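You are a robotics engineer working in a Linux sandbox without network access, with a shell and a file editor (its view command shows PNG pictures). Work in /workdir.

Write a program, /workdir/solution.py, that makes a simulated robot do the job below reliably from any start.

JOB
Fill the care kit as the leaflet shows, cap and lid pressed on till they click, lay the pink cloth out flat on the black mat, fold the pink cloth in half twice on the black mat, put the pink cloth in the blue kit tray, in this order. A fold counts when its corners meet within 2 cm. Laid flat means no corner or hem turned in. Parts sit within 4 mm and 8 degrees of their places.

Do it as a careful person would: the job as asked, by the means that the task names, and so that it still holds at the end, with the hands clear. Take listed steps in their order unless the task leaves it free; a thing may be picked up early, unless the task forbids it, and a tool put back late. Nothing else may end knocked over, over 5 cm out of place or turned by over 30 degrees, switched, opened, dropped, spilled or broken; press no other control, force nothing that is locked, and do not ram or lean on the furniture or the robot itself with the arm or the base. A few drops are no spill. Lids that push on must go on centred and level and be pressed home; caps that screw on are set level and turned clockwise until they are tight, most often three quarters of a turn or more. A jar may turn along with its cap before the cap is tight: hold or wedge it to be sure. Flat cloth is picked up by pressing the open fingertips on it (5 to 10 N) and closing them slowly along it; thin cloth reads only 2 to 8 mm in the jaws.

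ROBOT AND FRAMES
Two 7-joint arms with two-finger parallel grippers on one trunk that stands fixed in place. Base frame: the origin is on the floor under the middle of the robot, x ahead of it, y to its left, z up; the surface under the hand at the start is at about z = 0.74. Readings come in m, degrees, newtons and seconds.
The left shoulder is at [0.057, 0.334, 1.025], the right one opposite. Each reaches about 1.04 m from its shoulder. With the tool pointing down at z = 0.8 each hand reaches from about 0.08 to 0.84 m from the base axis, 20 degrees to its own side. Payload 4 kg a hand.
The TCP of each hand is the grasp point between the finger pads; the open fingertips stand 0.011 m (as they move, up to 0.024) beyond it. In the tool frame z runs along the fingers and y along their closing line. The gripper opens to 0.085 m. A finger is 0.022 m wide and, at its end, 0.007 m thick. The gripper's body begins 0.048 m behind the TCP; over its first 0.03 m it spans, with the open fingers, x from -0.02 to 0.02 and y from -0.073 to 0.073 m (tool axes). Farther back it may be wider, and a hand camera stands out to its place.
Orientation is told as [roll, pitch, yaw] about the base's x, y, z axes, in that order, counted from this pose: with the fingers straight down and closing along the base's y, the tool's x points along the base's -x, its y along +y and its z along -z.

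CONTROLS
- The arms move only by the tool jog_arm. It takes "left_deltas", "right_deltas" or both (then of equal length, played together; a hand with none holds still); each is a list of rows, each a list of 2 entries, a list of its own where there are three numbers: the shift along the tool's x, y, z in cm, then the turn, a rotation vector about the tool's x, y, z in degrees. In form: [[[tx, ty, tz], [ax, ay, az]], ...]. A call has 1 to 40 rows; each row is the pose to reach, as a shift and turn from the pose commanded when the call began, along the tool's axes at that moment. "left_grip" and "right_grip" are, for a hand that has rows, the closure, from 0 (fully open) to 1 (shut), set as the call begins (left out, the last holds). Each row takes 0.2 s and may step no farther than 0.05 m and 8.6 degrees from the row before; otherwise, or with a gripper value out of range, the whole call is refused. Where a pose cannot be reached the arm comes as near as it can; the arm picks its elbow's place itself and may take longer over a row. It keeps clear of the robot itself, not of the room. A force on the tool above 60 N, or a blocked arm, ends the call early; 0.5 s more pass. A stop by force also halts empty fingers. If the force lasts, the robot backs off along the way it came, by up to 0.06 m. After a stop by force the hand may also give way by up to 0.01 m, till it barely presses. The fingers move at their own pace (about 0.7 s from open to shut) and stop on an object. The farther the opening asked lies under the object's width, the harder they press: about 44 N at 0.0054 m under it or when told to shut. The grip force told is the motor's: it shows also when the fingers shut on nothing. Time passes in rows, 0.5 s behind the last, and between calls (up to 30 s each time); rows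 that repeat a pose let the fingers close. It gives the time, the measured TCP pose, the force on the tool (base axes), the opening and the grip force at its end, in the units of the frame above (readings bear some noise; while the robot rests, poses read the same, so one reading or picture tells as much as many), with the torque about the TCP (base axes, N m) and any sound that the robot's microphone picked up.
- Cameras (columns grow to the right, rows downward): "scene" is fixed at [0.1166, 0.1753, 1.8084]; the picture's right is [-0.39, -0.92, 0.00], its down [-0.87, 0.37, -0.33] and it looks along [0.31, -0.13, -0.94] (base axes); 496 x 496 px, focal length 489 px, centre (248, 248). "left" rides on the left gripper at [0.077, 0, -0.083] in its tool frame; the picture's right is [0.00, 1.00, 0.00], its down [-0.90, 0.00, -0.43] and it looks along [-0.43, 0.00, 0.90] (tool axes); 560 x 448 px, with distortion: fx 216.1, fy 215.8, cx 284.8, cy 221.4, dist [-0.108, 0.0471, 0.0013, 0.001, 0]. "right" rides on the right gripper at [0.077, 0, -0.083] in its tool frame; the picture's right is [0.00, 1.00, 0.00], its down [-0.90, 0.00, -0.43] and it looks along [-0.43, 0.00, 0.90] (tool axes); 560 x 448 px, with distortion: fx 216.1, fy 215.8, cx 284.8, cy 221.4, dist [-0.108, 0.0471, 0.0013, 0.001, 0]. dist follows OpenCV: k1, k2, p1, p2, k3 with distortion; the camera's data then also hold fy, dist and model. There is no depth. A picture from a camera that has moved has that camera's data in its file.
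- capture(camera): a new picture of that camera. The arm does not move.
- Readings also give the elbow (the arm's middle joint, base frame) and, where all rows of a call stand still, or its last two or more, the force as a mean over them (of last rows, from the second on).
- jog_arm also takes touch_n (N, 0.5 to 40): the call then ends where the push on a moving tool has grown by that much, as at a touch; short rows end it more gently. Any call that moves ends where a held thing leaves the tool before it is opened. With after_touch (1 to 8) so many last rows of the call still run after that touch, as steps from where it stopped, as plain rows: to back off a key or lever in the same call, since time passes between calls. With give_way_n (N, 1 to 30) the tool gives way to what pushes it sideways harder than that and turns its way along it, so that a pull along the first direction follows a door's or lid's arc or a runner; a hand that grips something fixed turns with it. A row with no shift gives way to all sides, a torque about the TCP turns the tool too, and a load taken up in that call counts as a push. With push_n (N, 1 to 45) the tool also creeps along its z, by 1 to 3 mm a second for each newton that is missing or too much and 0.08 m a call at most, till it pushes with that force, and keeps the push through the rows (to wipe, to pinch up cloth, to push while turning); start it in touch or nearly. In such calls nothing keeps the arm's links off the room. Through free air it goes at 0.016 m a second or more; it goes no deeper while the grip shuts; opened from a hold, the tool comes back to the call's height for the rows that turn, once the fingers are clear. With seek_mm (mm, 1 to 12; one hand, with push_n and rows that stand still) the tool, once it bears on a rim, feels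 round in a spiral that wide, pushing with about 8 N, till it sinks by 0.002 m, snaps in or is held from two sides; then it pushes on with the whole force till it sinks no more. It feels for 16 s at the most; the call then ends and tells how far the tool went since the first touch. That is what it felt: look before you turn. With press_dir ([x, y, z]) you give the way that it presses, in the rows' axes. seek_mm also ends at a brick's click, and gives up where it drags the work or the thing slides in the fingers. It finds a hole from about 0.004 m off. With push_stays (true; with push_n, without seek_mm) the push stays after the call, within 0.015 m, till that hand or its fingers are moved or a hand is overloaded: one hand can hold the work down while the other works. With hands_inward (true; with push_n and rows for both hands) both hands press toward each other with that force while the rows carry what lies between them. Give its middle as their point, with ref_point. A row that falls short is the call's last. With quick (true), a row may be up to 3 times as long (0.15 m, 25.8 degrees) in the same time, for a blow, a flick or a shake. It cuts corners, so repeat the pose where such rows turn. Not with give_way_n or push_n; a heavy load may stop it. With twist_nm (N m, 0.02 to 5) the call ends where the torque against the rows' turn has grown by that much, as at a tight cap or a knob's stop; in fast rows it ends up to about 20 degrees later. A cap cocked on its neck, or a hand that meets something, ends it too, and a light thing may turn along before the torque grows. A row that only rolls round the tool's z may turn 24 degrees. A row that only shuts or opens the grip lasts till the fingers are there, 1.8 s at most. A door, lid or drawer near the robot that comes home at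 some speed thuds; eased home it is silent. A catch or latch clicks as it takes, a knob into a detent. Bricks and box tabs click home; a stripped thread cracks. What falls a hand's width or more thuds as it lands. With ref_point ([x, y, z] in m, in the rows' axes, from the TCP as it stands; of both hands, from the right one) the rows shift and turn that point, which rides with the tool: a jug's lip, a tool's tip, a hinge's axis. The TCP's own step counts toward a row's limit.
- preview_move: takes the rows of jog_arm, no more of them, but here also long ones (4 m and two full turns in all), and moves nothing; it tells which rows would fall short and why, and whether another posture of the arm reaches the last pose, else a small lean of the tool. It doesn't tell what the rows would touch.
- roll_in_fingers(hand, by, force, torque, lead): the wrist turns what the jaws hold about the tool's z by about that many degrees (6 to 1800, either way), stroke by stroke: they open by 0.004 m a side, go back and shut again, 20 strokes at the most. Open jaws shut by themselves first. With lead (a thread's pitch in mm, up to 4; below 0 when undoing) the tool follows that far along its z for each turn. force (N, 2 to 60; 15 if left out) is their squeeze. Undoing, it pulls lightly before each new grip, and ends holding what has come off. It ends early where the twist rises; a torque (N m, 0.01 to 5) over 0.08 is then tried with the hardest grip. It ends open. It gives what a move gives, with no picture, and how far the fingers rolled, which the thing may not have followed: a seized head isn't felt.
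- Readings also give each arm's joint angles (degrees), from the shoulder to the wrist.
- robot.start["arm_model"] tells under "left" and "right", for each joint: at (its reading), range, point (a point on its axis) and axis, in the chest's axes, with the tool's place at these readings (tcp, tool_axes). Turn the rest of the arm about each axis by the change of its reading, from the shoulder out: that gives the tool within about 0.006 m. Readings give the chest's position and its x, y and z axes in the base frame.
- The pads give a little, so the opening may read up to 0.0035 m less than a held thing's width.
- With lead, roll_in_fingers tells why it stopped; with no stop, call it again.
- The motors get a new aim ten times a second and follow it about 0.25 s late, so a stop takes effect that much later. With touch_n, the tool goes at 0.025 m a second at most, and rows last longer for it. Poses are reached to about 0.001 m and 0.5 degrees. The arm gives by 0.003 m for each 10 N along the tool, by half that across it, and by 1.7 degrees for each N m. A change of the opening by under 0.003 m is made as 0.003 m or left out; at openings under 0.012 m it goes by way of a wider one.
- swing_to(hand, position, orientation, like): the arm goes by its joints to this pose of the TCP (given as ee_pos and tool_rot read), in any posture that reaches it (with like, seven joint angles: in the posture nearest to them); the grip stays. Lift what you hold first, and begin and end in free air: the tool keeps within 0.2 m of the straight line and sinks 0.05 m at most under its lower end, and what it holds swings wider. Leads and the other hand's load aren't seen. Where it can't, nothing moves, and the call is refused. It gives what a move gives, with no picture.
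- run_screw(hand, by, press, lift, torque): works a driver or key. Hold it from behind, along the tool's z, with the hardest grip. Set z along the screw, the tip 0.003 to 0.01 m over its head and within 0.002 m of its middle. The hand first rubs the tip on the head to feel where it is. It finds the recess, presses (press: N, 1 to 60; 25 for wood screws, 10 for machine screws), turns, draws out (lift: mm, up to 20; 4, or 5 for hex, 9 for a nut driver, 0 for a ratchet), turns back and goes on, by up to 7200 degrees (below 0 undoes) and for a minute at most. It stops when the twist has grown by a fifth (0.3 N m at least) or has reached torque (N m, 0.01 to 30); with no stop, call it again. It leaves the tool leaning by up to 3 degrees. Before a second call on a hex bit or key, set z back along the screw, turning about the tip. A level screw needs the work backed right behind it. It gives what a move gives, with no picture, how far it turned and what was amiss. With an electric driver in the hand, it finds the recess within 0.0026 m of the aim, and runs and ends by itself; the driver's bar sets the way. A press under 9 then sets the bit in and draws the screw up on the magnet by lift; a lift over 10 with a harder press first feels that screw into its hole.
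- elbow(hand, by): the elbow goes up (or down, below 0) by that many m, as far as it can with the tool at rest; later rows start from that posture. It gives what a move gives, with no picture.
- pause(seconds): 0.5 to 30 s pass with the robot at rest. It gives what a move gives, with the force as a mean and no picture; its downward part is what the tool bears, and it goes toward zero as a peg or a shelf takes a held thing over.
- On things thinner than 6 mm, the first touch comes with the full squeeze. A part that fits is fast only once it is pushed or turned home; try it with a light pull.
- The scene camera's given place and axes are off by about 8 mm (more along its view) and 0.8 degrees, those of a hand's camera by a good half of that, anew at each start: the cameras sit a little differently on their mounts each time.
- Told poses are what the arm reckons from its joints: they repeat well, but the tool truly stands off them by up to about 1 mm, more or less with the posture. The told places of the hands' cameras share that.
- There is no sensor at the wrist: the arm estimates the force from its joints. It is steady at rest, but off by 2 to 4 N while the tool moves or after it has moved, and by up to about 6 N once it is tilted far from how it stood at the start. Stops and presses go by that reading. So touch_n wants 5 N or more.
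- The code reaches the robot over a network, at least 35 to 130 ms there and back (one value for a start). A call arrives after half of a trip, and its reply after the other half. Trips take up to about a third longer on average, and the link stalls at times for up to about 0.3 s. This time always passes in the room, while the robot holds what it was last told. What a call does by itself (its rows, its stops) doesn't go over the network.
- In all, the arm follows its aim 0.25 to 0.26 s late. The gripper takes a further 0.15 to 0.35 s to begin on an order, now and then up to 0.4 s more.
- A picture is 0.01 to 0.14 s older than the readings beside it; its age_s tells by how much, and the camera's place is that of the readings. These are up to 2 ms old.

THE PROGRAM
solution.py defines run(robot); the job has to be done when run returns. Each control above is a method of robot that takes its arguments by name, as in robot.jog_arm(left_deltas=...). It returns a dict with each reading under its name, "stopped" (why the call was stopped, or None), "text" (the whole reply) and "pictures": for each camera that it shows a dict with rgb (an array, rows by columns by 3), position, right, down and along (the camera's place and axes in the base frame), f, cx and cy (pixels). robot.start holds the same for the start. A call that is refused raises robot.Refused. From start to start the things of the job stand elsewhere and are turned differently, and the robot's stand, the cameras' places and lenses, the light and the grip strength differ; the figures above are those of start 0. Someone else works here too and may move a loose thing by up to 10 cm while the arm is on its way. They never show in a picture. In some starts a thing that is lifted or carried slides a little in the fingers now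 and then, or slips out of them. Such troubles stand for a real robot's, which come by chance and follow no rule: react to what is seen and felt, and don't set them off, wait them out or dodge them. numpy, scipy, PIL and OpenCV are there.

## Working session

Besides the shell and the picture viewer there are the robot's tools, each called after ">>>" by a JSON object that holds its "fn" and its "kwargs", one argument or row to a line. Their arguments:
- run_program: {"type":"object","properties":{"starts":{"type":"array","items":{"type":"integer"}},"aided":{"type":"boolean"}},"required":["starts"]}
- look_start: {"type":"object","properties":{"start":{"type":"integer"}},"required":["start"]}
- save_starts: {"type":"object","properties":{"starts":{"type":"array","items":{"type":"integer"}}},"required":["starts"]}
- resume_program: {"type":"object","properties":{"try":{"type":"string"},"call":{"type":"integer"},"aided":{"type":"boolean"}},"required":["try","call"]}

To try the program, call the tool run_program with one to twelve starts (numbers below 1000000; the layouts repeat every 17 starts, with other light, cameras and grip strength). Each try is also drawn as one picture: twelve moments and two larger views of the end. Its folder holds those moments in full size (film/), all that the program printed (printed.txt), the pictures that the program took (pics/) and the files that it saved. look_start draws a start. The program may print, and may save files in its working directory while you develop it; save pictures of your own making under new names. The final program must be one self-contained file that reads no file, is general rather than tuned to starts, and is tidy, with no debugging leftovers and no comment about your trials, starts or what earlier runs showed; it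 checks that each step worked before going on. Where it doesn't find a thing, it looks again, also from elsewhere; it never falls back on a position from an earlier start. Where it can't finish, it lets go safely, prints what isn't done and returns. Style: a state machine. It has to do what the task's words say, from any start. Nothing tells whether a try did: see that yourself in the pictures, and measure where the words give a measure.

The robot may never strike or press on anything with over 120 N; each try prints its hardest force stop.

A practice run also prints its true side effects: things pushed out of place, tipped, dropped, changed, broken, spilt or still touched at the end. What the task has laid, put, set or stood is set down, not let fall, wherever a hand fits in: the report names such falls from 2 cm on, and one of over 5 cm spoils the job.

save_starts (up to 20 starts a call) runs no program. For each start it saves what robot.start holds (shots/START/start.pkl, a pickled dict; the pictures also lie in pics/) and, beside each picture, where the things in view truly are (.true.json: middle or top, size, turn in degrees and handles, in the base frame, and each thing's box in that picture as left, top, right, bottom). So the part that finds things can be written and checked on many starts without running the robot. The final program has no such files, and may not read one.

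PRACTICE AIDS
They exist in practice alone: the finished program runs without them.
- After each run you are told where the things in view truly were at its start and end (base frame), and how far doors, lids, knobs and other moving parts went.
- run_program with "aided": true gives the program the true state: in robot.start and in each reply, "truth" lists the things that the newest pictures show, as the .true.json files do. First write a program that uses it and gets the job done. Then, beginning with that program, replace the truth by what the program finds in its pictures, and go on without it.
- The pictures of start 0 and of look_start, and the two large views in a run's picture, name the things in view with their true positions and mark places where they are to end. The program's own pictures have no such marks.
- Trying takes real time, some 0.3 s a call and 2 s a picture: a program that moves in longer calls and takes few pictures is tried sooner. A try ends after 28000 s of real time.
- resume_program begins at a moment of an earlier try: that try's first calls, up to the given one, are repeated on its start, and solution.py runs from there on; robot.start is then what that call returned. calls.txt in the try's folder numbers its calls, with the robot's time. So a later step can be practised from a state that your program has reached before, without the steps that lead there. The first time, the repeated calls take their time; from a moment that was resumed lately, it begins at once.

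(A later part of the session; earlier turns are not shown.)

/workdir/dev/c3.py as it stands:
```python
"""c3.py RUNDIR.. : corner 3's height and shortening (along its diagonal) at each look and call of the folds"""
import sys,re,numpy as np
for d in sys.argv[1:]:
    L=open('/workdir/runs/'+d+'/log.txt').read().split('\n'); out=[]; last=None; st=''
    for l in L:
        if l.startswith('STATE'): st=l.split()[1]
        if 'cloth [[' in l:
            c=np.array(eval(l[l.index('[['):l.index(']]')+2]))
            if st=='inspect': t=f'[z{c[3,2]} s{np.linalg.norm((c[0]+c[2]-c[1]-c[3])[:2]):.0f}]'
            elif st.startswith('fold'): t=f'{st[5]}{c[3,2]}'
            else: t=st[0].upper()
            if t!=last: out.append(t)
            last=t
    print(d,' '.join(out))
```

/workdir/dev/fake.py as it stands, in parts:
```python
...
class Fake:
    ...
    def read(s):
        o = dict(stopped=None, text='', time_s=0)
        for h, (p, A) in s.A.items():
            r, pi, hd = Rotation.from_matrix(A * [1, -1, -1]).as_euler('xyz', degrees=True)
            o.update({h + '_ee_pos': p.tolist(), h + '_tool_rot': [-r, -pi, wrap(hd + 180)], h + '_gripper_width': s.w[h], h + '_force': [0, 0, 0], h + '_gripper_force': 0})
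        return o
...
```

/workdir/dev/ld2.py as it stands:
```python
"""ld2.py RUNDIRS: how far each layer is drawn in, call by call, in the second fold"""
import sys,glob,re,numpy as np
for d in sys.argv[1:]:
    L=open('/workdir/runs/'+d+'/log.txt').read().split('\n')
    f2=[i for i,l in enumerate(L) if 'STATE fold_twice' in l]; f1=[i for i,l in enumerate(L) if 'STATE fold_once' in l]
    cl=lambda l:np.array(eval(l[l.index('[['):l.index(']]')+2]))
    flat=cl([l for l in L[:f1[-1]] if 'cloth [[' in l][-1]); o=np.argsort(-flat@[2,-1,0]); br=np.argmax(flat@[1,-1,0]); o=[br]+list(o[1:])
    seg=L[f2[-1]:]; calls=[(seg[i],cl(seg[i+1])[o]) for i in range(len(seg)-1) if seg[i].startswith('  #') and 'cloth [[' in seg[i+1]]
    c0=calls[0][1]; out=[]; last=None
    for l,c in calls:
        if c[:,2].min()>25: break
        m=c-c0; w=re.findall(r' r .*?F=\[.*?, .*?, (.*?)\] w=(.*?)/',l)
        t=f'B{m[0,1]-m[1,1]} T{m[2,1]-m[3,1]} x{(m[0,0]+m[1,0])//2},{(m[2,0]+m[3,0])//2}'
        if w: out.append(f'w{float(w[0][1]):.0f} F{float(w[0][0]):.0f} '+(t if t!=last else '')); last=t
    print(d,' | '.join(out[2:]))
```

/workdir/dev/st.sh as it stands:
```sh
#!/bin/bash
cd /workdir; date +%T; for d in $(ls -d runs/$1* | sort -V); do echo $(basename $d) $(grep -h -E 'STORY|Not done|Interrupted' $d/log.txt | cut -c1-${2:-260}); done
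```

>>> {"fn": "run_program", "kwargs": {
  "starts": [102,105,110,111,116,113,107,106,103,104,115,118],
  "aided": true
}}

```text
start 102: the program ran to its end; ended at 372 s after 179 calls; force stops 0; side effects: none; picture: runs/092_start102/film.png
truly, at the start (base frame, m): blue mist bottle middle [0.601, -0.232, 0.784], turned 94.0 degrees; red dust blower middle [0.495, -0.209, 0.784], turned -121.0 degrees; silver polish tin middle [0.441, -0.307, 0.755], turned -40.0 degrees; brown dropper bottle middle [0.391, -0.384, 0.774], turned 151.0 degrees; green swab tube middle [0.347, -0.295, 0.773], turned 128.0 degrees; yellow port brush middle [0.363, -0.202, 0.77], turned -70.0 degrees; orange pump cap middle [0.425, -0.206, 0.754], turned 145.0 degrees; purple tin lid middle [0.556, -0.295, 0.745], turned -92.0 degrees; pink cloth middle [0.764, 0.414, 0.763], its own corners [[0.812, 0.325, 0.758], [0.776, 0.428, 0.74], [0.773, 0.481, 0.758], [0.72, 0.356, 0.741]], 22% lying open; black mat top [0.482, 0.28, 0.74], turned -90.0 degrees; kit case top [0.522, -0.06, 0.744], turned -90.0 degrees; blue kit tray middle [0.475, -0.06, 0.752], turned -90.0 degrees; care kit leaflet middle [0.767, 0.064, 0.873], turned -81.0 degrees
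truly, at the end (base frame, m): blue mist bottle middle [0.601, -0.232, 0.784], turned 94.0 degrees; red dust blower middle [0.495, -0.209, 0.784], turned -121.0 degrees; silver polish tin middle [0.441, -0.307, 0.755], turned -40.0 degrees; brown dropper bottle middle [0.391, -0.384, 0.774], turned 151.0 degrees; green swab tube middle [0.347, -0.295, 0.773], turned 128.0 degrees; yellow port brush middle [0.363, -0.202, 0.77], turned -70.0 degrees; orange pump cap middle [0.425, -0.206, 0.754], turned 145.0 degrees; purple tin lid middle [0.556, -0.295, 0.745], turned -92.0 degrees; pink cloth middle [0.523, -0.061, 0.747], its own corners [[0.455, 0.016, 0.746], [0.459, 0.018, 0.746], [0.455, 0.006, 0.747], [0.456, 0.001, 0.745]], 27% lying open; black mat top [0.482, 0.28, 0.74], turned -90.0 degrees; kit case top [0.522, -0.06, 0.744], turned -90.0 degrees; pocketed middle frame middle [0.497, -0.475, 0.756], turned -90.0 degrees; wide parts rest middle [0.497, -0.525, 0.746], turned -90.0 degrees; copper backed screen middle [0.497, -0.575, 0.754], turned -90.0 degrees; black loudspeaker middle [0.455, -0.661, 0.756], turned -90.0 degrees; blue selfie camera middle [0.539, -0.661, 0.756], turned -90.0 degrees

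start 105: the program ran to its end; ended at 636 s after 318 calls; force stops 0; side effects: none; picture: runs/092_start105/film.png
truly, at the start (base frame, m): blue mist bottle middle [0.835, -0.209, 0.784], turned 68.0 degrees; red dust blower middle [0.511, -0.242, 0.784], turned 96.0 degrees; silver polish tin middle [0.466, -0.376, 0.755], turned 104.0 degrees; brown dropper bottle middle [0.673, -0.3, 0.774], turned -28.0 degrees; green swab tube middle [0.73, -0.399, 0.773], turned 77.0 degrees; yellow port brush middle [0.748, -0.28, 0.77], turned -160.0 degrees; orange pump cap middle [0.724, -0.223, 0.754], turned -98.0 degrees; purple tin lid middle [0.425, -0.245, 0.745], turned 171.0 degrees; pink cloth middle [0.874, 0.356, 0.759], its own corners [[0.921, 0.249, 0.772], [0.9, 0.357, 0.741], [0.894, 0.495, 0.741], [0.794, 0.322, 0.741]], 32% lying open; black mat top [0.582, 0.28, 0.74], turned -90.0 degrees; kit case top [0.622, -0.06, 0.744], turned -90.0 degrees; blue kit tray middle [0.575, -0.06, 0.752], turned -90.0 degrees; pocketed middle frame middle [0.597, -0.475, 0.756], turned -90.0 degrees; wide parts rest middle [0.597, -0.525, 0.746], turned -90.0 degrees; copper backed screen middle [0.597, -0.575, 0.754], turned -90.0 degrees
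truly, at the end (base frame, m): blue mist bottle middle [0.835, -0.209, 0.784], turned 68.0 degrees; red dust blower middle [0.511, -0.242, 0.784], turned 96.0 degrees; silver polish tin middle [0.466, -0.376, 0.755], turned 104.0 degrees; brown dropper bottle middle [0.673, -0.3, 0.774], turned -28.0 degrees; green swab tube middle [0.73, -0.399, 0.773], turned 77.0 degrees; yellow port brush middle [0.748, -0.28, 0.77], turned -160.0 degrees; orange pump cap middle [0.724, -0.223, 0.754], turned -98.0 degrees; purple tin lid middle [0.425, -0.245, 0.745], turned 171.0 degrees; pink cloth middle [0.649, -0.059, 0.749], its own corners [[0.616, 0.033, 0.746], [0.612, 0.035, 0.746], [0.604, 0.026, 0.746], [0.617, 0.027, 0.745]], 26% lying open; black mat top [0.582, 0.28, 0.74], turned -90.0 degrees; kit case top [0.622, -0.06, 0.744], turned -90.0 degrees; pocketed middle frame middle [0.597, -0.475, 0.756], turned -90.0 degrees; wide parts rest middle [0.597, -0.525, 0.746], turned -90.0 degrees; copper backed screen middle [0.597, -0.575, 0.754], turned -90.0 degrees

start 110: the program ran to its end; ended at 310 s after 148 calls; force stops 1, the hardest at 60 N; side effects: none; picture: runs/092_start110/film.png
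truly, at the start (base frame, m): blue mist bottle middle [0.402, -0.414, 0.784], turned -170.0 degrees; red dust blower middle [0.828, -0.475, 0.784], turned -179.0 degrees; silver polish tin middle [0.51, -0.429, 0.755], turned 70.0 degrees; brown dropper bottle middle [0.594, -0.489, 0.774], turned 94.0 degrees; green swab tube middle [0.481, -0.512, 0.773], turned 101.0 degrees; yellow port brush middle [0.425, -0.539, 0.77], turned 131.0 degrees; orange pump cap middle [0.721, -0.572, 0.754], turned -76.0 degrees; purple tin lid middle [0.676, -0.473, 0.745], turned -156.0 degrees; pink cloth middle [0.903, 0.204, 0.759], its own corners [[0.99, 0.128, 0.76], [0.929, 0.21, 0.743], [0.917, 0.307, 0.762], [0.836, 0.125, 0.741]], 28% lying open; black mat top [0.582, 0.08, 0.74], turned -90.0 degrees; kit case top [0.622, -0.26, 0.744], turned -90.0 degrees; blue kit tray middle [0.575, -0.26, 0.752], turned -90.0 degrees; pocketed middle frame middle [0.597, -0.675, 0.756], turned -90.0 degrees; wide parts rest middle [0.597, -0.725, 0.746], turned -90.0 degrees
truly, at the end (base frame, m): blue mist bottle middle [0.402, -0.414, 0.784], turned -170.0 degrees; red dust blower middle [0.828, -0.475, 0.784], turned -179.0 degrees; silver polish tin middle [0.51, -0.429, 0.755], turned 70.0 degrees; brown dropper bottle middle [0.594, -0.489, 0.774], turned 94.0 degrees; green swab tube middle [0.481, -0.512, 0.773], turned 101.0 degrees; yellow port brush middle [0.425, -0.539, 0.77], turned 131.0 degrees; orange pump cap middle [0.721, -0.572, 0.754], turned -76.0 degrees; purple tin lid middle [0.676, -0.473, 0.745], turned -156.0 degrees; pink cloth middle [0.623, -0.259, 0.749], its own corners [[0.562, -0.175, 0.745], [0.566, -0.176, 0.746], [0.552, -0.195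, 0.746], [0.563, -0.2, 0.745]], 27% lying open; black mat top [0.582, 0.08, 0.74], turned -90.0 degrees; kit case top [0.622, -0.26, 0.744], turned -90.0 degrees; blue kit tray middle [0.575, -0.26, 0.752], turned -90.0 degrees

start 111: the program ran to its end; ended at 333 s after 167 calls; force stops 0; side effects: none; picture: runs/092_start111/film.png
truly, at the start (base frame, m): blue mist bottle middle [0.585, -0.327, 0.784], turned 130.0 degrees; red dust blower middle [0.419, -0.335, 0.784], turned -43.0 degrees; silver polish tin middle [0.44, -0.427, 0.755], turned 16.0 degrees; brown dropper bottle middle [0.717, -0.26, 0.774], turned 108.0 degrees; green swab tube middle [0.771, -0.406, 0.773], turned -158.0 degrees; yellow port brush middle [0.55, -0.416, 0.77], turned 82.0 degrees; orange pump cap middle [0.81, -0.336, 0.754], turned 162.0 degrees; purple tin lid middle [0.52, -0.267, 0.745], turned -160.0 degrees; pink cloth middle [0.948, 0.308, 0.758], its own corners [[0.966, 0.176, 0.742], [0.976, 0.306, 0.741], [0.993, 0.433, 0.741], [0.859, 0.274, 0.741]], 34% lying open; black mat top [0.582, 0.23, 0.74], turned -90.0 degrees; kit case top [0.622, -0.11, 0.744], turned -90.0 degrees; blue kit tray middle [0.575, -0.11, 0.752], turned -90.0 degrees; pocketed middle frame middle [0.597, -0.525, 0.756], turned -90.0 degrees; wide parts rest middle [0.597, -0.575, 0.746], turned -90.0 degrees
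truly, at the end (base frame, m): blue mist bottle middle [0.585, -0.327, 0.784], turned 130.0 degrees; red dust blower middle [0.419, -0.335, 0.784], turned -43.0 degrees; silver polish tin middle [0.44, -0.427, 0.755], turned 16.0 degrees; brown dropper bottle middle [0.717, -0.26, 0.774], turned 108.0 degrees; green swab tube middle [0.771, -0.406, 0.773], turned -158.0 degrees; yellow port brush middle [0.55, -0.416, 0.77], turned 82.0 degrees; orange pump cap middle [0.81, -0.336, 0.754], turned 162.0 degrees; purple tin lid middle [0.52, -0.267, 0.745], turned -160.0 degrees; pink cloth middle [0.6, -0.109, 0.75], its own corners [[0.526, -0.061, 0.758], [0.518, -0.063, 0.775], [0.518, -0.071, 0.776], [0.53, -0.072, 0.745]], 27% lying open; black mat top [0.582, 0.23, 0.74], turned -90.0 degrees; kit case top [0.622, -0.11, 0.744], turned -90.0 degrees; pocketed middle frame middle [0.597, -0.525, 0.756], turned -90.0 degrees; wide parts rest middle [0.597, -0.575, 0.746], turned -90.0 degrees

start 116: the program ran to its end; ended at 362 s after 166 calls; force stops 0; side effects: none; picture: runs/092_start116/film.png
truly, at the start (base frame, m): blue mist bottle middle [0.682, -0.325, 0.784], turned 4.0 degrees; red dust blower middle [0.571, -0.319, 0.784], turned 42.0 degrees; silver polish tin middle [0.614, -0.424, 0.755], turned -5.0 degrees; brown dropper bottle middle [0.572, -0.49, 0.774], turned 89.0 degrees; green swab tube middle [0.541, -0.399, 0.773], turned 40.0 degrees; yellow port brush middle [0.475, -0.515, 0.77], turned 105.0 degrees; orange pump cap middle [0.438, -0.439, 0.754], turned 153.0 degrees; purple tin lid middle [0.426, -0.372, 0.745], turned 134.0 degrees; pink cloth middle [0.916, 0.277, 0.759], its own corners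 [[0.993, 0.191, 0.764], [0.948, 0.277, 0.741], [0.926, 0.433, 0.762], [0.872, 0.24, 0.741]], 34% lying open; black mat top [0.582, 0.18, 0.74], turned -90.0 degrees; kit case top [0.622, -0.16, 0.744], turned -90.0 degrees; blue kit tray middle [0.575, -0.16, 0.752], turned -90.0 degrees; pocketed middle frame middle [0.597, -0.575, 0.756], turned -90.0 degrees
truly, at the end (base frame, m): blue mist bottle middle [0.682, -0.325, 0.784], turned 4.0 degrees; red dust blower middle [0.571, -0.319, 0.784], turned 42.0 degrees; silver polish tin middle [0.614, -0.424, 0.755], turned -5.0 degrees; brown dropper bottle middle [0.572, -0.49, 0.774], turned 89.0 degrees; green swab tube middle [0.541, -0.399, 0.773], turned 40.0 degrees; yellow port brush middle [0.475, -0.515, 0.77], turned 105.0 degrees; orange pump cap middle [0.438, -0.439, 0.754], turned 153.0 degrees; purple tin lid middle [0.426, -0.372, 0.745], turned 134.0 degrees; pink cloth middle [0.562, 0.131, 0.741], its own corners [[0.496, -0.016, 0.741], [0.493, 0.279, 0.741], [0.491, 0.278, 0.741], [0.499, -0.019, 0.741]], 51% lying open; black mat top [0.582, 0.18, 0.74], turned -90.0 degrees; kit case top [0.622, -0.16, 0.744], turned -90.0 degrees; pocketed middle frame middle [0.597, -0.575, 0.756], turned -90.0 degrees; blue kit tray middle [0.575, -0.16, 0.752], turned -90.0 degrees; wide parts rest middle [0.597, -0.625, 0.746], turned -90.0 degrees; copper backed screen middle [0.597, -0.675, 0.754], turned -90.0 degrees

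start 113: the program ran to its end; ended at 317 s after 154 calls; force stops 0; side effects: none; picture: runs/092_start113/film.png
truly, at the start (base frame, m): blue mist bottle middle [0.368, -0.262, 0.784], turned -133.0 degrees; red dust blower middle [0.824, -0.315, 0.784], turned 137.0 degrees; silver polish tin middle [0.478, -0.391, 0.755], turned -115.0 degrees; brown dropper bottle middle [0.466, -0.25, 0.774], turned -156.0 degrees; green swab tube middle [0.539, -0.226, 0.773], turned 137.0 degrees; yellow port brush middle [0.374, -0.356, 0.77], turned 154.0 degrees; orange pump cap middle [0.637, -0.395, 0.754], turned 55.0 degrees; purple tin lid middle [0.616, -0.251, 0.745], turned -87.0 degrees; pink cloth middle [0.857, 0.332, 0.757], its own corners [[0.944, 0.227, 0.744], [0.908, 0.349, 0.743], [0.921, 0.439, 0.741], [0.73, 0.319, 0.741]], 37% lying open; black mat top [0.532, 0.28, 0.74], turned -90.0 degrees; kit case top [0.572, -0.06, 0.744], turned -90.0 degrees; blue kit tray middle [0.525, -0.06, 0.752], turned -90.0 degrees; pocketed middle frame middle [0.547, -0.475, 0.756], turned -90.0 degrees; wide parts rest middle [0.547, -0.525, 0.746], turned -90.0 degrees; copper backed screen middle [0.547, -0.575, 0.754], turned -90.0 degrees; care kit leaflet middle [0.862, 0.058, 0.873], turned -82.0 degrees
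truly, at the end (base frame, m): blue mist bottle middle [0.368, -0.262, 0.784], turned -133.0 degrees; red dust blower middle [0.824, -0.315, 0.784], turned 137.0 degrees; silver polish tin middle [0.478, -0.391, 0.755], turned -115.0 degrees; brown dropper bottle middle [0.466, -0.25, 0.774], turned -156.0 degrees; green swab tube middle [0.539, -0.226, 0.773], turned 137.0 degrees; yellow port brush middle [0.374, -0.356, 0.77], turned 154.0 degrees; orange pump cap middle [0.637, -0.395, 0.754], turned 55.0 degrees; purple tin lid middle [0.616, -0.251, 0.745], turned -87.0 degrees; pink cloth middle [0.574, -0.057, 0.749], its own corners [[0.512, 0.025, 0.745], [0.51, 0.023, 0.745], [0.502, 0.005, 0.747], [0.515, 0.006, 0.745]], 28% lying open; black mat top [0.532, 0.28, 0.74], turned -90.0 degrees; kit case top [0.572, -0.06, 0.744], turned -90.0 degrees; pocketed middle frame middle [0.547, -0.475, 0.756], turned -90.0 degrees; wide parts rest middle [0.547, -0.525, 0.746], turned -90.0 degrees; copper backed screen middle [0.547, -0.575, 0.754], turned -90.0 degrees; black loudspeaker middle [0.505, -0.661, 0.756], turned -90.0 degrees; blue selfie camera middle [0.589, -0.661, 0.756], turned -90.0 degrees

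start 107: the program ran to its end; ended at 315 s after 148 calls; force stops 0; side effects: none; picture: runs/092_start107/film.png
truly, at the start (base frame, m): blue mist bottle middle [0.727, -0.454, 0.784], turned -19.0 degrees; red dust blower middle [0.468, -0.354, 0.784], turned -44.0 degrees; silver polish tin middle [0.542, -0.328, 0.755], turned -11.0 degrees; brown dropper bottle middle [0.399, -0.375, 0.774], turned -124.0 degrees; green swab tube middle [0.391, -0.247, 0.773], turned 63.0 degrees; yellow port brush middle [0.618, -0.354, 0.77], turned 141.0 degrees; orange pump cap middle [0.694, -0.357, 0.754], turned 152.0 degrees; purple tin lid middle [0.505, -0.423, 0.745], turned -92.0 degrees; pink cloth middle [0.906, 0.298, 0.762], its own corners [[0.977, 0.191, 0.763], [0.917, 0.277, 0.741], [0.922, 0.397, 0.746], [0.844, 0.214, 0.741]], 29% lying open; black mat top [0.582, 0.18, 0.74], turned -90.0 degrees; kit case top [0.622, -0.16, 0.744], turned -90.0 degrees; blue kit tray middle [0.575, -0.16, 0.752], turned -90.0 degrees; pocketed middle frame middle [0.597, -0.575, 0.756], turned -90.0 degrees
truly, at the end (base frame, m): blue mist bottle middle [0.727, -0.454, 0.784], turned -19.0 degrees; red dust blower middle [0.468, -0.354, 0.784], turned -44.0 degrees; silver polish tin middle [0.542, -0.328, 0.755], turned -11.0 degrees; brown dropper bottle middle [0.399, -0.375, 0.774], turned -124.0 degrees; green swab tube middle [0.391, -0.247, 0.773], turned 63.0 degrees; yellow port brush middle [0.618, -0.354, 0.77], turned 141.0 degrees; orange pump cap middle [0.694, -0.357, 0.754], turned 152.0 degrees; purple tin lid middle [0.505, -0.423, 0.745], turned -92.0 degrees; pink cloth middle [0.624, -0.162, 0.747], its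 own corners [[0.56, -0.089, 0.745], [0.554, -0.088, 0.745], [0.553, -0.096, 0.747], [0.559, -0.097, 0.745]], 27% lying open; black mat top [0.582, 0.18, 0.74], turned -90.0 degrees; kit case top [0.622, -0.16, 0.744], turned -90.0 degrees; pocketed middle frame middle [0.597, -0.575, 0.756], turned -90.0 degrees; blue kit tray middle [0.575, -0.16, 0.752], turned -90.0 degrees; wide parts rest middle [0.597, -0.625, 0.746], turned -90.0 degrees; copper backed screen middle [0.597, -0.675, 0.754], turned -90.0 degrees

start 106: the program ran to its end; ended at 533 s after 248 calls; force stops 0; side effects: none; picture: runs/092_start106/film.png
truly, at the start (base frame, m): blue mist bottle middle [0.667, -0.325, 0.784], turned 26.0 degrees; red dust blower middle [0.36, -0.464, 0.784], turned -122.0 degrees; silver polish tin middle [0.509, -0.419, 0.755], turned -106.0 degrees; brown dropper bottle middle [0.722, -0.363, 0.774], turned 138.0 degrees; green swab tube middle [0.343, -0.313, 0.773], turned 98.0 degrees; yellow port brush middle [0.407, -0.317, 0.77], turned -125.0 degrees; orange pump cap middle [0.391, -0.373, 0.754], turned 13.0 degrees; purple tin lid middle [0.433, -0.427, 0.745], turned 180.0 degrees; pink cloth middle [0.724, 0.288, 0.76], its own corners [[0.809, 0.225, 0.753], [0.75, 0.307, 0.741], [0.715, 0.411, 0.741], [0.663, 0.206, 0.741]], 31% lying open; black mat top [0.432, 0.18, 0.74], turned -90.0 degrees; kit case top [0.472, -0.16, 0.744], turned -90.0 degrees; blue kit tray middle [0.425, -0.16, 0.752], turned -90.0 degrees; care kit leaflet middle [0.756, -0.023, 0.873], turned -92.0 degrees; pocketed middle frame middle [0.447, -0.575, 0.756], turned -90.0 degrees
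truly, at the end (base frame, m): blue mist bottle middle [0.667, -0.325, 0.784], turned 26.0 degrees; red dust blower middle [0.36, -0.464, 0.784], turned -122.0 degrees; silver polish tin middle [0.509, -0.419, 0.755], turned -106.0 degrees; brown dropper bottle middle [0.722, -0.363, 0.774], turned 138.0 degrees; green swab tube middle [0.343, -0.313, 0.773], turned 98.0 degrees; yellow port brush middle [0.407, -0.317, 0.77], turned -125.0 degrees; orange pump cap middle [0.391, -0.373, 0.754], turned 13.0 degrees; purple tin lid middle [0.433, -0.427, 0.745], turned 180.0 degrees; pink cloth middle [0.44, 0.149, 0.741], its own corners [[0.588, 0.002, 0.741], [0.584, 0.298, 0.743], [0.29, 0.294, 0.741], [0.369, 0.071, 0.741]], 98% lying open; black mat top [0.432, 0.18, 0.74], turned -90.0 degrees; kit case top [0.472, -0.16, 0.744], turned -90.0 degrees; blue kit tray middle [0.425, -0.16, 0.752], turned -90.0 degrees; pocketed middle frame middle [0.447, -0.575, 0.756], turned -90.0 degrees; care kit leaflet middle [0.756, -0.023, 0.873], turned -92.0 degrees; wide parts rest middle [0.447, -0.625, 0.746], turned -90.0 degrees; copper backed screen middle [0.447, -0.675, 0.754], turned -90.0 degrees

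start 103: the program ran to its end; ended at 248 s after 125 calls; force stops 0; side effects: none; picture: runs/092_start103/film.png
truly, at the start (base frame, m): blue mist bottle middle [0.64, -0.586, 0.784], turned -158.0 degrees; red dust blower middle [0.722, -0.47, 0.784], turned 14.0 degrees; silver polish tin middle [0.545, -0.452, 0.755], turned -79.0 degrees; brown dropper bottle middle [0.488, -0.604, 0.774], turned -97.0 degrees; green swab tube middle [0.77, -0.336, 0.773], turned 16.0 degrees; yellow port brush middle [0.413, -0.551, 0.77], turned 40.0 degrees; orange pump cap middle [0.761, -0.394, 0.754], turned -22.0 degrees; purple tin lid middle [0.464, -0.476, 0.745], turned 54.0 degrees; pink cloth middle [0.831, 0.167, 0.76], its own corners [[0.852, 0.05, 0.764], [0.859, 0.173, 0.743], [0.851, 0.292, 0.741], [0.747, 0.095, 0.741]], 32% lying open; black mat top [0.582, 0.08, 0.74], turned -90.0 degrees; kit case top [0.622, -0.26, 0.744], turned -90.0 degrees; blue kit tray middle [0.575, -0.26, 0.752], turned -90.0 degrees
truly, at the end (base frame, m): blue mist bottle middle [0.64, -0.586, 0.784], turned -158.0 degrees; red dust blower middle [0.722, -0.47, 0.784], turned 14.0 degrees; silver polish tin middle [0.545, -0.452, 0.755], turned -79.0 degrees; brown dropper bottle middle [0.488, -0.604, 0.774], turned -97.0 degrees; green swab tube middle [0.77, -0.336, 0.773], turned 16.0 degrees; yellow port brush middle [0.413, -0.551, 0.77], turned 40.0 degrees; orange pump cap middle [0.761, -0.394, 0.754], turned -22.0 degrees; purple tin lid middle [0.464, -0.476, 0.745], turned 54.0 degrees; pink cloth middle [0.564, 0.032, 0.744], its own corners [[0.496, -0.089, 0.741], [0.491, 0.162, 0.741], [0.491, 0.158, 0.742], [0.505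, -0.104, 0.741]], 45% lying open; black mat top [0.582, 0.08, 0.74], turned -90.0 degrees; kit case top [0.622, -0.26, 0.744], turned -90.0 degrees; blue kit tray middle [0.575, -0.26, 0.752], turned -90.0 degrees

start 104: the program ran to its end; ended at 500 s after 256 calls; force stops 0; side effects: none; picture: runs/092_start104/film.png
truly, at the start (base frame, m): blue mist bottle middle [0.28, -0.267, 0.784], turned -163.0 degrees; red dust blower middle [0.71, -0.289, 0.784], turned 144.0 degrees; silver polish tin middle [0.548, -0.338, 0.755], turned -1.0 degrees; brown dropper bottle middle [0.395, -0.37, 0.774], turned 178.0 degrees; green swab tube middle [0.798, -0.335, 0.773], turned 42.0 degrees; yellow port brush middle [0.572, -0.26, 0.77], turned -81.0 degrees; orange pump cap middle [0.325, -0.25, 0.754], turned 180.0 degrees; purple tin lid middle [0.44, -0.256, 0.745], turned -171.0 degrees; pink cloth middle [0.828, 0.312, 0.758], its own corners [[0.852, 0.197, 0.759], [0.85, 0.306, 0.741], [0.872, 0.452, 0.741], [0.739, 0.272, 0.741]], 33% lying open; black mat top [0.482, 0.23, 0.74], turned -90.0 degrees; kit case top [0.522, -0.11, 0.744], turned -90.0 degrees; blue kit tray middle [0.475, -0.11, 0.752], turned -90.0 degrees; pocketed middle frame middle [0.497, -0.525, 0.756], turned -90.0 degrees; care kit leaflet middle [0.796, -0.019, 0.873], turned -93.0 degrees; wide parts rest middle [0.497, -0.575, 0.746], turned -90.0 degrees
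truly, at the end (base frame, m): blue mist bottle middle [0.28, -0.267, 0.784], turned -163.0 degrees; red dust blower middle [0.71, -0.289, 0.784], turned 144.0 degrees; silver polish tin middle [0.548, -0.338, 0.755], turned -1.0 degrees; brown dropper bottle middle [0.395, -0.37, 0.774], turned 178.0 degrees; green swab tube middle [0.798, -0.335, 0.773], turned 42.0 degrees; yellow port brush middle [0.572, -0.26, 0.77], turned -81.0 degrees; orange pump cap middle [0.325, -0.25, 0.754], turned 180.0 degrees; purple tin lid middle [0.44, -0.256, 0.745], turned -171.0 degrees; pink cloth middle [0.476, 0.162, 0.744], its own corners [[0.405, 0.233, 0.742], [0.406, 0.233, 0.743], [0.406, 0.226, 0.744], [0.407, 0.228, 0.741]], 27% lying open; black mat top [0.482, 0.23, 0.74], turned -90.0 degrees; kit case top [0.522, -0.11, 0.744], turned -90.0 degrees; blue kit tray middle [0.475, -0.11, 0.752], turned -90.0 degrees; pocketed middle frame middle [0.497, -0.525, 0.756], turned -90.0 degrees; wide parts rest middle [0.497, -0.575, 0.746], turned -90.0 degrees; copper backed screen middle [0.497, -0.625, 0.754], turned -90.0 degrees; care kit leaflet middle [0.796, -0.019, 0.873], turned -93.0 degrees

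start 115: the program ran to its end; ended at 380 s after 191 calls; force stops 0; side effects: none; picture: runs/092_start115/film.png
truly, at the start (base frame, m): blue mist bottle middle [0.414, -0.304, 0.784], turned -168.0 degrees; red dust blower middle [0.722, -0.327, 0.784], turned 10.0 degrees; silver polish tin middle [0.465, -0.237, 0.755], turned -38.0 degrees; brown dropper bottle middle [0.58, -0.281, 0.774], turned -66.0 degrees; green swab tube middle [0.382, -0.113, 0.773], turned -157.0 degrees; yellow port brush middle [0.647, -0.263, 0.77], turned -47.0 degrees; orange pump cap middle [0.575, -0.377, 0.754], turned -152.0 degrees; purple tin lid middle [0.489, -0.345, 0.745], turned 131.0 degrees; pink cloth middle [0.9, 0.337, 0.762], its own corners [[0.965, 0.257, 0.758], [0.909, 0.336, 0.74], [0.903, 0.441, 0.758], [0.836, 0.232, 0.741]], 30% lying open; black mat top [0.582, 0.28, 0.74], turned -90.0 degrees; kit case top [0.622, -0.06, 0.744], turned -90.0 degrees; blue kit tray middle [0.575, -0.06, 0.752], turned -90.0 degrees; pocketed middle frame middle [0.597, -0.475, 0.756], turned -90.0 degrees; care kit leaflet middle [0.873, -0.004, 0.873], turned -79.0 degrees; wide parts rest middle [0.597, -0.525, 0.746], turned -90.0 degrees
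truly, at the end (base frame, m): blue mist bottle middle [0.414, -0.304, 0.784], turned -168.0 degrees; red dust blower middle [0.722, -0.327, 0.784], turned 10.0 degrees; silver polish tin middle [0.465, -0.237, 0.755], turned -38.0 degrees; brown dropper bottle middle [0.58, -0.281, 0.774], turned -66.0 degrees; green swab tube middle [0.382, -0.113, 0.773], turned -157.0 degrees; yellow port brush middle [0.647, -0.263, 0.77], turned -47.0 degrees; orange pump cap middle [0.575, -0.377, 0.754], turned -152.0 degrees; purple tin lid middle [0.489, -0.345, 0.745], turned 131.0 degrees; pink cloth middle [0.629, -0.037, 0.75], its own corners [[0.574, 0.04, 0.771], [0.581, 0.042, 0.773], [0.575, 0.015, 0.75], [0.576, 0.039, 0.768]], 28% lying open; black mat top [0.582, 0.28, 0.74], turned -90.0 degrees; kit case top [0.622, -0.06, 0.744], turned -90.0 degrees; pocketed middle frame middle [0.597, -0.475, 0.756], turned -90.0 degrees; wide parts rest middle [0.597, -0.525, 0.746], turned -90.0 degrees; copper backed screen middle [0.597, -0.575, 0.754], turned -90.0 degrees

start 118: the program ran to its end; ended at 342 s after 165 calls; force stops 0; side effects: none; picture: runs/092_start118/film.png
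truly, at the start (base frame, m): blue mist bottle middle [0.272, -0.573, 0.784], turned 11.0 degrees; red dust blower middle [0.515, -0.448, 0.784], turned 177.0 degrees; silver polish tin middle [0.275, -0.458, 0.755], turned -63.0 degrees; brown dropper bottle middle [0.399, -0.407, 0.774], turned 155.0 degrees; green swab tube middle [0.582, -0.399, 0.773], turned -68.0 degrees; yellow port brush middle [0.44, -0.506, 0.77], turned -65.0 degrees; orange pump cap middle [0.391, -0.458, 0.754], turned -70.0 degrees; purple tin lid middle [0.362, -0.528, 0.745], turned 7.0 degrees; pink cloth middle [0.716, 0.1, 0.761], its own corners [[0.788, 0.025, 0.748], [0.738, 0.111, 0.743], [0.696, 0.21, 0.741], [0.672, 0.021, 0.742]], 29% lying open; black mat top [0.432, 0.08, 0.74], turned -90.0 degrees; kit case top [0.472, -0.26, 0.744], turned -90.0 degrees; pocketed middle frame middle [0.447, -0.675, 0.756], turned -90.0 degrees; wide parts rest middle [0.447, -0.725, 0.746], turned -90.0 degrees; copper backed screen middle [0.447, -0.775, 0.754], turned -90.0 degrees; care kit leaflet middle [0.731, -0.249, 0.873], turned -84.0 degrees; blue kit tray middle [0.425, -0.26, 0.752], turned -90.0 degrees
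truly, at the end (base frame, m): blue mist bottle middle [0.272, -0.573, 0.784], turned 11.0 degrees; red dust blower middle [0.515, -0.448, 0.784], turned 177.0 degrees; silver polish tin middle [0.275, -0.458, 0.755], turned -63.0 degrees; brown dropper bottle middle [0.399, -0.407, 0.774], turned 155.0 degrees; green swab tube middle [0.582, -0.399, 0.773], turned -68.0 degrees; yellow port brush middle [0.44, -0.506, 0.77], turned -65.0 degrees; orange pump cap middle [0.391, -0.458, 0.754], turned -70.0 degrees; purple tin lid middle [0.362, -0.528, 0.745], turned 7.0 degrees; pink cloth middle [0.409, 0.034, 0.744], its own corners [[0.329, -0.08, 0.741], [0.343, 0.167, 0.741], [0.346, 0.169, 0.741], [0.354, -0.108, 0.745]], 45% lying open; black mat top [0.432, 0.08, 0.74], turned -90.0 degrees; kit case top [0.472, -0.26, 0.744], turned -90.0 degrees; blue kit tray middle [0.425, -0.26, 0.752], turned -90.0 degrees; pocketed middle frame middle [0.447, -0.675, 0.756], turned -90.0 degrees; care kit leaflet middle [0.731, -0.249, 0.873], turned -84.0 degrees; wide parts rest middle [0.447, -0.725, 0.746], turned -90.0 degrees
```

```bash
cd /workdir; dev/st.sh 092 520; python3 dev/c3.py 092_start{102,105,110,111,116,106,104} | cut -c1-520; python3 dev/ld.py 092; python3 dev/ld2.py 092_start{116,103,118} | cut -c1-520
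```

```text
12:10:52
092_start102 STORY 22 D 48 D 68 S 84 S 87 S 91 S 92 S 94 S 96 S 96 C 98 Q 98 P2.4/2.4 J2.4/2.4 50 T-B[-2,-2][2,1] h-1 h-1 h-0 P6.4/4.0 R5.2 J2.4/5.6 25 all13 [5,3][4,-10][4,2] P2.0 J2.0 25 all17 [4,2][1,-15][0,-10]
092_start103 STORY 29 D 77 S 90 S 91 S 96 S 98 P2.4/2.4 J2.4/2.4 50 T-B[-3,-6][2,-11] h-2 h0 P9.2/3.2 R2.0 DROPPED J38.4/37.7 42 T-B[0,-4][9,-15] REJECTED
092_start104 Not done: it took too many tries to put the cloth in the tray STORY 32 D 76 S 90 S 90 S 96 S 97 S 96 I 98 C 98 P2.2/1.9 J2.2/1.9 50 T-B[-2,-4][0,-2] h-0 h-0 P7.0/4.1 R3.3 J1.9/3.7 25 all6 [2,1][2,-5][2,-2] P0.0 J0.0 24 all6 [2,1][2,-5][1,-5] P1.5 J0.0 24 all6 [2,0][2,-5][1,-6] P0.0 J0.0 24 all5 [2,0][2,-5][1,-5] P1.1 J0.0 24 all5 [2,0][2,-5][1,-5] P0.7 J0.7 24 all6 [1,0][2,-5][1,-6] P1.1 J0.0 24 all7 [1,0][2,-5][1,-7]
092_start105 Interrupted: the hand fell short Not done: the tray is nowhere to be seen STORY 31 D 69 S 93 S 96 S 95 I 95 C 95 S 97 I 96 C 96 P2.4/2.4 J2.4/2.4 FLIP 91 S S 92 S C 91 S 90 S 90 C P2.0/2.0 J2.0/2.0 FLIP 95 S 98 S 98 I 99 P2.4/2.0 J2.4/2.0 50 T-B[-1,3][7,18] h1 h-1 P2.0/3.1 R4.4 J2.0/4.8 25 all11 [-2,4][2,-6][-5,1] P1.7 J1.7 25 all14 [-4,2][1,-6][-12,-7]
092_start106 Interrupted: the hand fell short Interrupted: the hand fell short Not done: CAP STORY 28 D 50 D 65 S 84 S 86 S 85 S 91 S 93 C 93 S 95 S 94 C 93 D 92 S 87 S 91 S 92 S 93 94 S 94 S 94 C 94 D 93 S 93 S 92 S 93 C 94 S 95 S 94 S 94 C 94 94 S 95 C
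092_start107 STORY 29 D 75 S 88 S 88 S 94 S 96 S 96 P2.0/2.4 J2.0/2.4 49 T-B[-2,-5][2,-9] h-0 h0 P6.5/3.1 R4.1 J1.7/4.8 25 all9 [-7,1][1,-4][-6,-1] P2.0 J2.0 25 all10 [-6,1][-1,-8][-7,-7]
092_start110 STORY 26 D 71 S 95 S 97 S 97 S 97 I 98 P2.4/2.4 J2.4/2.4 50 T-B[-3,-3][4,1] h-1 h-1 P9.2/3.6 R2.8 J1.6/2.8 25 all29 [3,2][4,-27][1,2] P2.0 J2.0 26 all25 [4,-1][1,-25][-10,-20]
092_start111 Not done: the tray is nowhere to be seen STORY 33 D 64 S 68 S 65 S 97 S 98 S 97 I 100 P2.3/2.3 J2.3/2.3 50 T-B[-2,2][10,3] h-2 h-4 h-0 P4.7/2.7 R2.3 J1.6/2.7 26 all26 [-13,7][10,-5][-6,11] P1.6 J1.6 25 all34 [-8,-2][4,-11][-8,-10]
092_start113 STORY 27 D 74 S 90 S 87 S 95 S 95 S 97 Q 99 P2.1/2.3 J2.1/2.3 50 T-B[-3,1][-1,-4] h0 h-0 P8.4/3.2 R2.3 J4.0/2.3 25 all18 [-4,-1][6,-16][-5,-4] P2.1 J2.1 26 all22 [-2,-2][3,-19][-10,-20]
092_start115 Not done: the tray is nowhere to be seen STORY 30 D 62 S 70 S 75 S S 91 S 97 C 98 P2.4/2.4 J2.4/2.4 49 T-B[-1,1][-2,1] h-1 h-3 h-0 P1.9/3.5 R4.9 J1.9/5.1 25 all6 [4,3][2,-3][4,-1] P0.8 J0.8 24 all5 [4,2][2,-3][3,-2] P1.1 J1.1 26 all36 [7,2][2,-1][1,-25]
092_start116 Not done: it took too many tries to fold the cloth again STORY 34 D 72 S 96 S S 94 I 95 C 95 S 99 C 99 P2.3/2.3 J2.3/2.3 49 T-B[-2,-1][3,-3] MOVED J47.3 49 T-B[-2,-1][3,-3] MOVED J47.3 49 T-B[-2,-1][3,-3] MOVED J47.3 49 T-B[-2,-1][3,-3] MOVED J47.3 49 T-B[-2,-1][3,-3] MOVED J47.3 49 T-B[-2,-1][3,-3]
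092_start118 STORY 28 D 69 S S 95 S S 95 I 98 P2.4/2.4 J2.4/2.4 50 T-B[-3,-8][19,-10] MOVED J47.2 50 T-B[-3,-8][19,-10] MOVED J47.2 50 T-B[-3,-8][19,-10] h0 h-1 P8.8/2.4 R3.6 DROPPED J39.2/38.4 43 T-B[3,2][25,-28] REJECTED
092_start102 C [z1 s92] D [z1 s37] D [z19 s69] S [z14 s123] S [z14 s111] S [z14 s103] S [z16 s69] S [z15 s48] S [z15 s15] S [z15 s10] C [z15 s6] S [z15 s2] o15 o14 o35 o15 [z15 s5] t15 t14 t15 t14 t15 t14 t15 t14 t41 t1 [z1 s10] S C F
092_start105 C [z1 s137] D [z1 s117] S [z26 s47] S [z26 s38] S [z26 s41] I [z23 s40] C [z24 s46] S [z17 s62] I [z24 s38] C [z24 s41] T [z26 s105] S [z19 s112] S [z19 s109] S [z18 s113] C [z19 s113] S [z19 s113] S [z20 s113] C [z18 s112] T [z19 s17] S [z21 s22] S [z21 s23] I [z20 s16] o20 o19 o46 o21 [z21 s17] t21 t20 t52 t1 R [z1 s6] S C S
092_start110 C [z1 s174] D [z1 s107] S [z26 s36] S [z26 s23] S [z12 s12] S [z12 s21] I [z6 s1] o6 o5 o6 o5 o6 o38 o7 [z7 s8] t7 t8 t7 t8 t7 t47 t1 [z1 s28] S C F
092_start111 C [z1 s127] D [z1 s184] S [z1 s124] S [z22 s109] S [z23 s38] S [z23 s49] S [z23 s44] I [z25 s18] o25 o24 o25 o24 o25 o24 o45 o25 [z25 s12] t25 t24 t23 t24 t25 t24 t51 t0 [z0 s9] S C S
092_start116 C [z1 s146] D [z1 s75] S [z1 s83] S [z1 s76] S [z1 s77] I [z1 s102] C [z1 s103] S [z1 s9] C [z1 s3] o1 o47 o1 [z1 s5] t1 [z1 s5] t1 [z1 s5] t1 [z1 s5] t1 [z1 s5] t1 [z1 s5]
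092_start106 C [z1 s166] D [z1 s110] D [z1 s145] S [z1 s118] S [z1 s118] S [z1 s111] S [z1 s104] S [z1 s111] C [z1 s119] S [z1 s105] S [z1 s110] C [z1 s113] D [z1 s124] S [z1 s127] S [z1 s126] S [z1 s127] S [z1 s112] C R [z1 s115] S [z1 s108] S [z1 s107] C [z1 s105] D [z1 s117] S [z1 s108] S [z1 s107] S [z1 s107] C [z1 s108] S [z1 s109] S [z1 s109] S [z1 s104] C [z1 s110] S R [z1 s110] S [z1 s107] C
092_start104 C [z1 s153] D [z1 s151] S [z1 s97] S [z1 s82] S [z1 s11] S [z1 s11] S [z1 s9] I [z1 s5] C [z1 s6] o1 o34 o2 [z2 s3] t2 t1 t2 t33 t1 [z1 s3] S C S C S C S C S C S C
092s102 hang z [33,32,41,37] end [[4,3],[6,-10],[3,1]] F [11.9,2.3] moved y [0,0,0,1] x [2,3,0,3]
092s104 hang z [30,32,33,38] end [[1,1],[2,-5],[2,-2]] F [1.2,3.6] moved y [-1,-1,-1,-1] x [-1,0,-1,-1]
092s107 hang z [33,32,36,36] end [[-7,1],[1,-4],[-5,-1]] F [3.4,1.0] moved y [0,0,0,0] x [0,0,0,-1]
092s110 hang z [36,38,47,40] end [[3,2],[3,-26],[2,2]] F [2.6,3.2] moved y [1,1,0,1] x [-1,-1,0,-2]
092s111 hang z [35,33,51,36] end [[-13,7],[9,-5],[-5,9]] F [8.1,6.1] moved y [-4,-4,-4,-2] x [-2,-2,-1,-3]
092s113 hang z [29,32,39,41] end [[-4,-1],[6,-16],[-5,-4]] F [9.2,7.2] moved y [-1,-1,-1,-1] x [0,0,0,0]
092s115 hang z [31,30,33,37] end [[4,4],[2,-3],[4,0]] F [-0.5,0.0] moved y [0,-1,0,-1] x [0,0,0,0]Traceback (most recent call last):
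  File "/workdir/dev/ld2.py", line 9, in <module>
    c0=calls[0][1]; out=[]; last=None
       ~~~~~^^^
IndexError: list index out of range
```

```bash
cd /workdir; grep -n -i -B2 -A1 "stopped\|force on\|blocked" runs/092_start110/log.txt | cut -c1-330 | head -12; grep -n -B3 "Interrupted" runs/092_start106/log.txt runs/092_start105/log.txt | grep '#' | cut -c1-420; cat > /tmp/z3.py <<'E'
import sys,glob,re,cv2,numpy as np
L=[]
for d,pat,k in (('092_start116','STATE fold_twice',0),('092_start118','STATE fold_twice',0),('092_start103','STATE fold_twice',-2),('092_start118','STATE fold_twice',-2),('092_start110','STATE fold_twice',-2),('092_start111','STATE fold_twice',-2),('092_start104','STATE stow',1),('092_start115','STATE stow',1),('092_start107','STATE stow',1)):
    d='/workdir/runs/'+d; log=open(d+'/log.txt').read()
    part=log.split(pat)[1 if k>=0 else -1].split('STATE stow')[0]
    n=int(re.findall(r'#(\d+) capture',part)[k]); im=cv2.imread(f'{d}/shot_{n:03d}.png')
    cv2.putText(im,d[-3:]+' #%d'%n,(4,20),0,.6,(0,255,255),1,cv2.LINE_AA); L.append(cv2.resize(im,None,fx=.85,fy=.85,interpolation=cv2.INTER_AREA))
cv2.imwrite('/workdir/v/m.png',np.vstack([np.hstack(L[i:i+3]) for i in (0,3,6)]))
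E
python3 /tmp/z3.py
```

```text
262-  #112 t=235.0 {'left_grip': 0.86, 'right_grip': 0.86} l [633.5, 31.4, 765.6] [0.5, 0.3, 179.3] F=[-0.1, -1.3, 6.3] w=12.4/5.0 r [495.1, 29.9, 765.7] [-0.1, -28.4, -0.8] F=[1.2, -1.4, 9.5] w=10.8/0.1 
263-      cloth [[-89, -183, 1], [-92, 81, 1], [-91, 78, 2], [-80, -175, 7]] 0.45
264:  #113 t=237.0 {'left_grip': 1.0, 'right_grip': 1.0} l [633.2, 33.8, 766.4] [0.6, 0.5, 179.3] F=[0.9, -0.9, 1.8] w=9.2/27.8 r [495.2, 29.5, 765.7] [0.0, -28.2, -0.6] F=[1.6, -0.8, 0.1] w=3.6/5.7 stops so far: 1, the hardest at 60 N stopped in row 3 (left hand): the force on the tool passed its limit at 60 N (the readings are
265-      cloth [[-84, -180, 1], [-90, 77, 1], [-90, 77, 2], [-75, -174, 7]] 0.45
runs/092_start106/log.txt-383-  #148 t=306.2 {} l [379.0, 49.1, 804.9] [0.0, 0.1, 144.9] F=[-1.4, 0.1, 2.0] w=0.0/18.1 left hand out of reach, approached as far as the arm can: row 1 (row 1: joint 1 at its end (1 is at the shoulder); short by 0.012 m and 0.0 degrees)
runs/092_start106/log.txt-625-  #229 t=485.5 {'left_grip': 1.0} l [516.5, 299.8, 935.4] [0.0, 2.1, 117.3] F=[0.7, 1.5, 1.7] w=0.0/24.6 left hand out of reach, approached as far as the arm can: row 1 (row 1: joint 6, 7 at its end (1 is at the shoulder); short by 0.03 m and 6.0 degrees)
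runs/092_start105/log.txt-690-  #282 t=572.4 {} r [474.9, 105.2, 920.7] [0.0, -27.0, -4.8] F=[-2.5, 1.3, -1.5] w=29.6/0.1 right hand out of reach, approached as far as the arm can: row 1 (row 1: the arm would meet the other arm; short by 0.023 m and 7.0 degrees)
```

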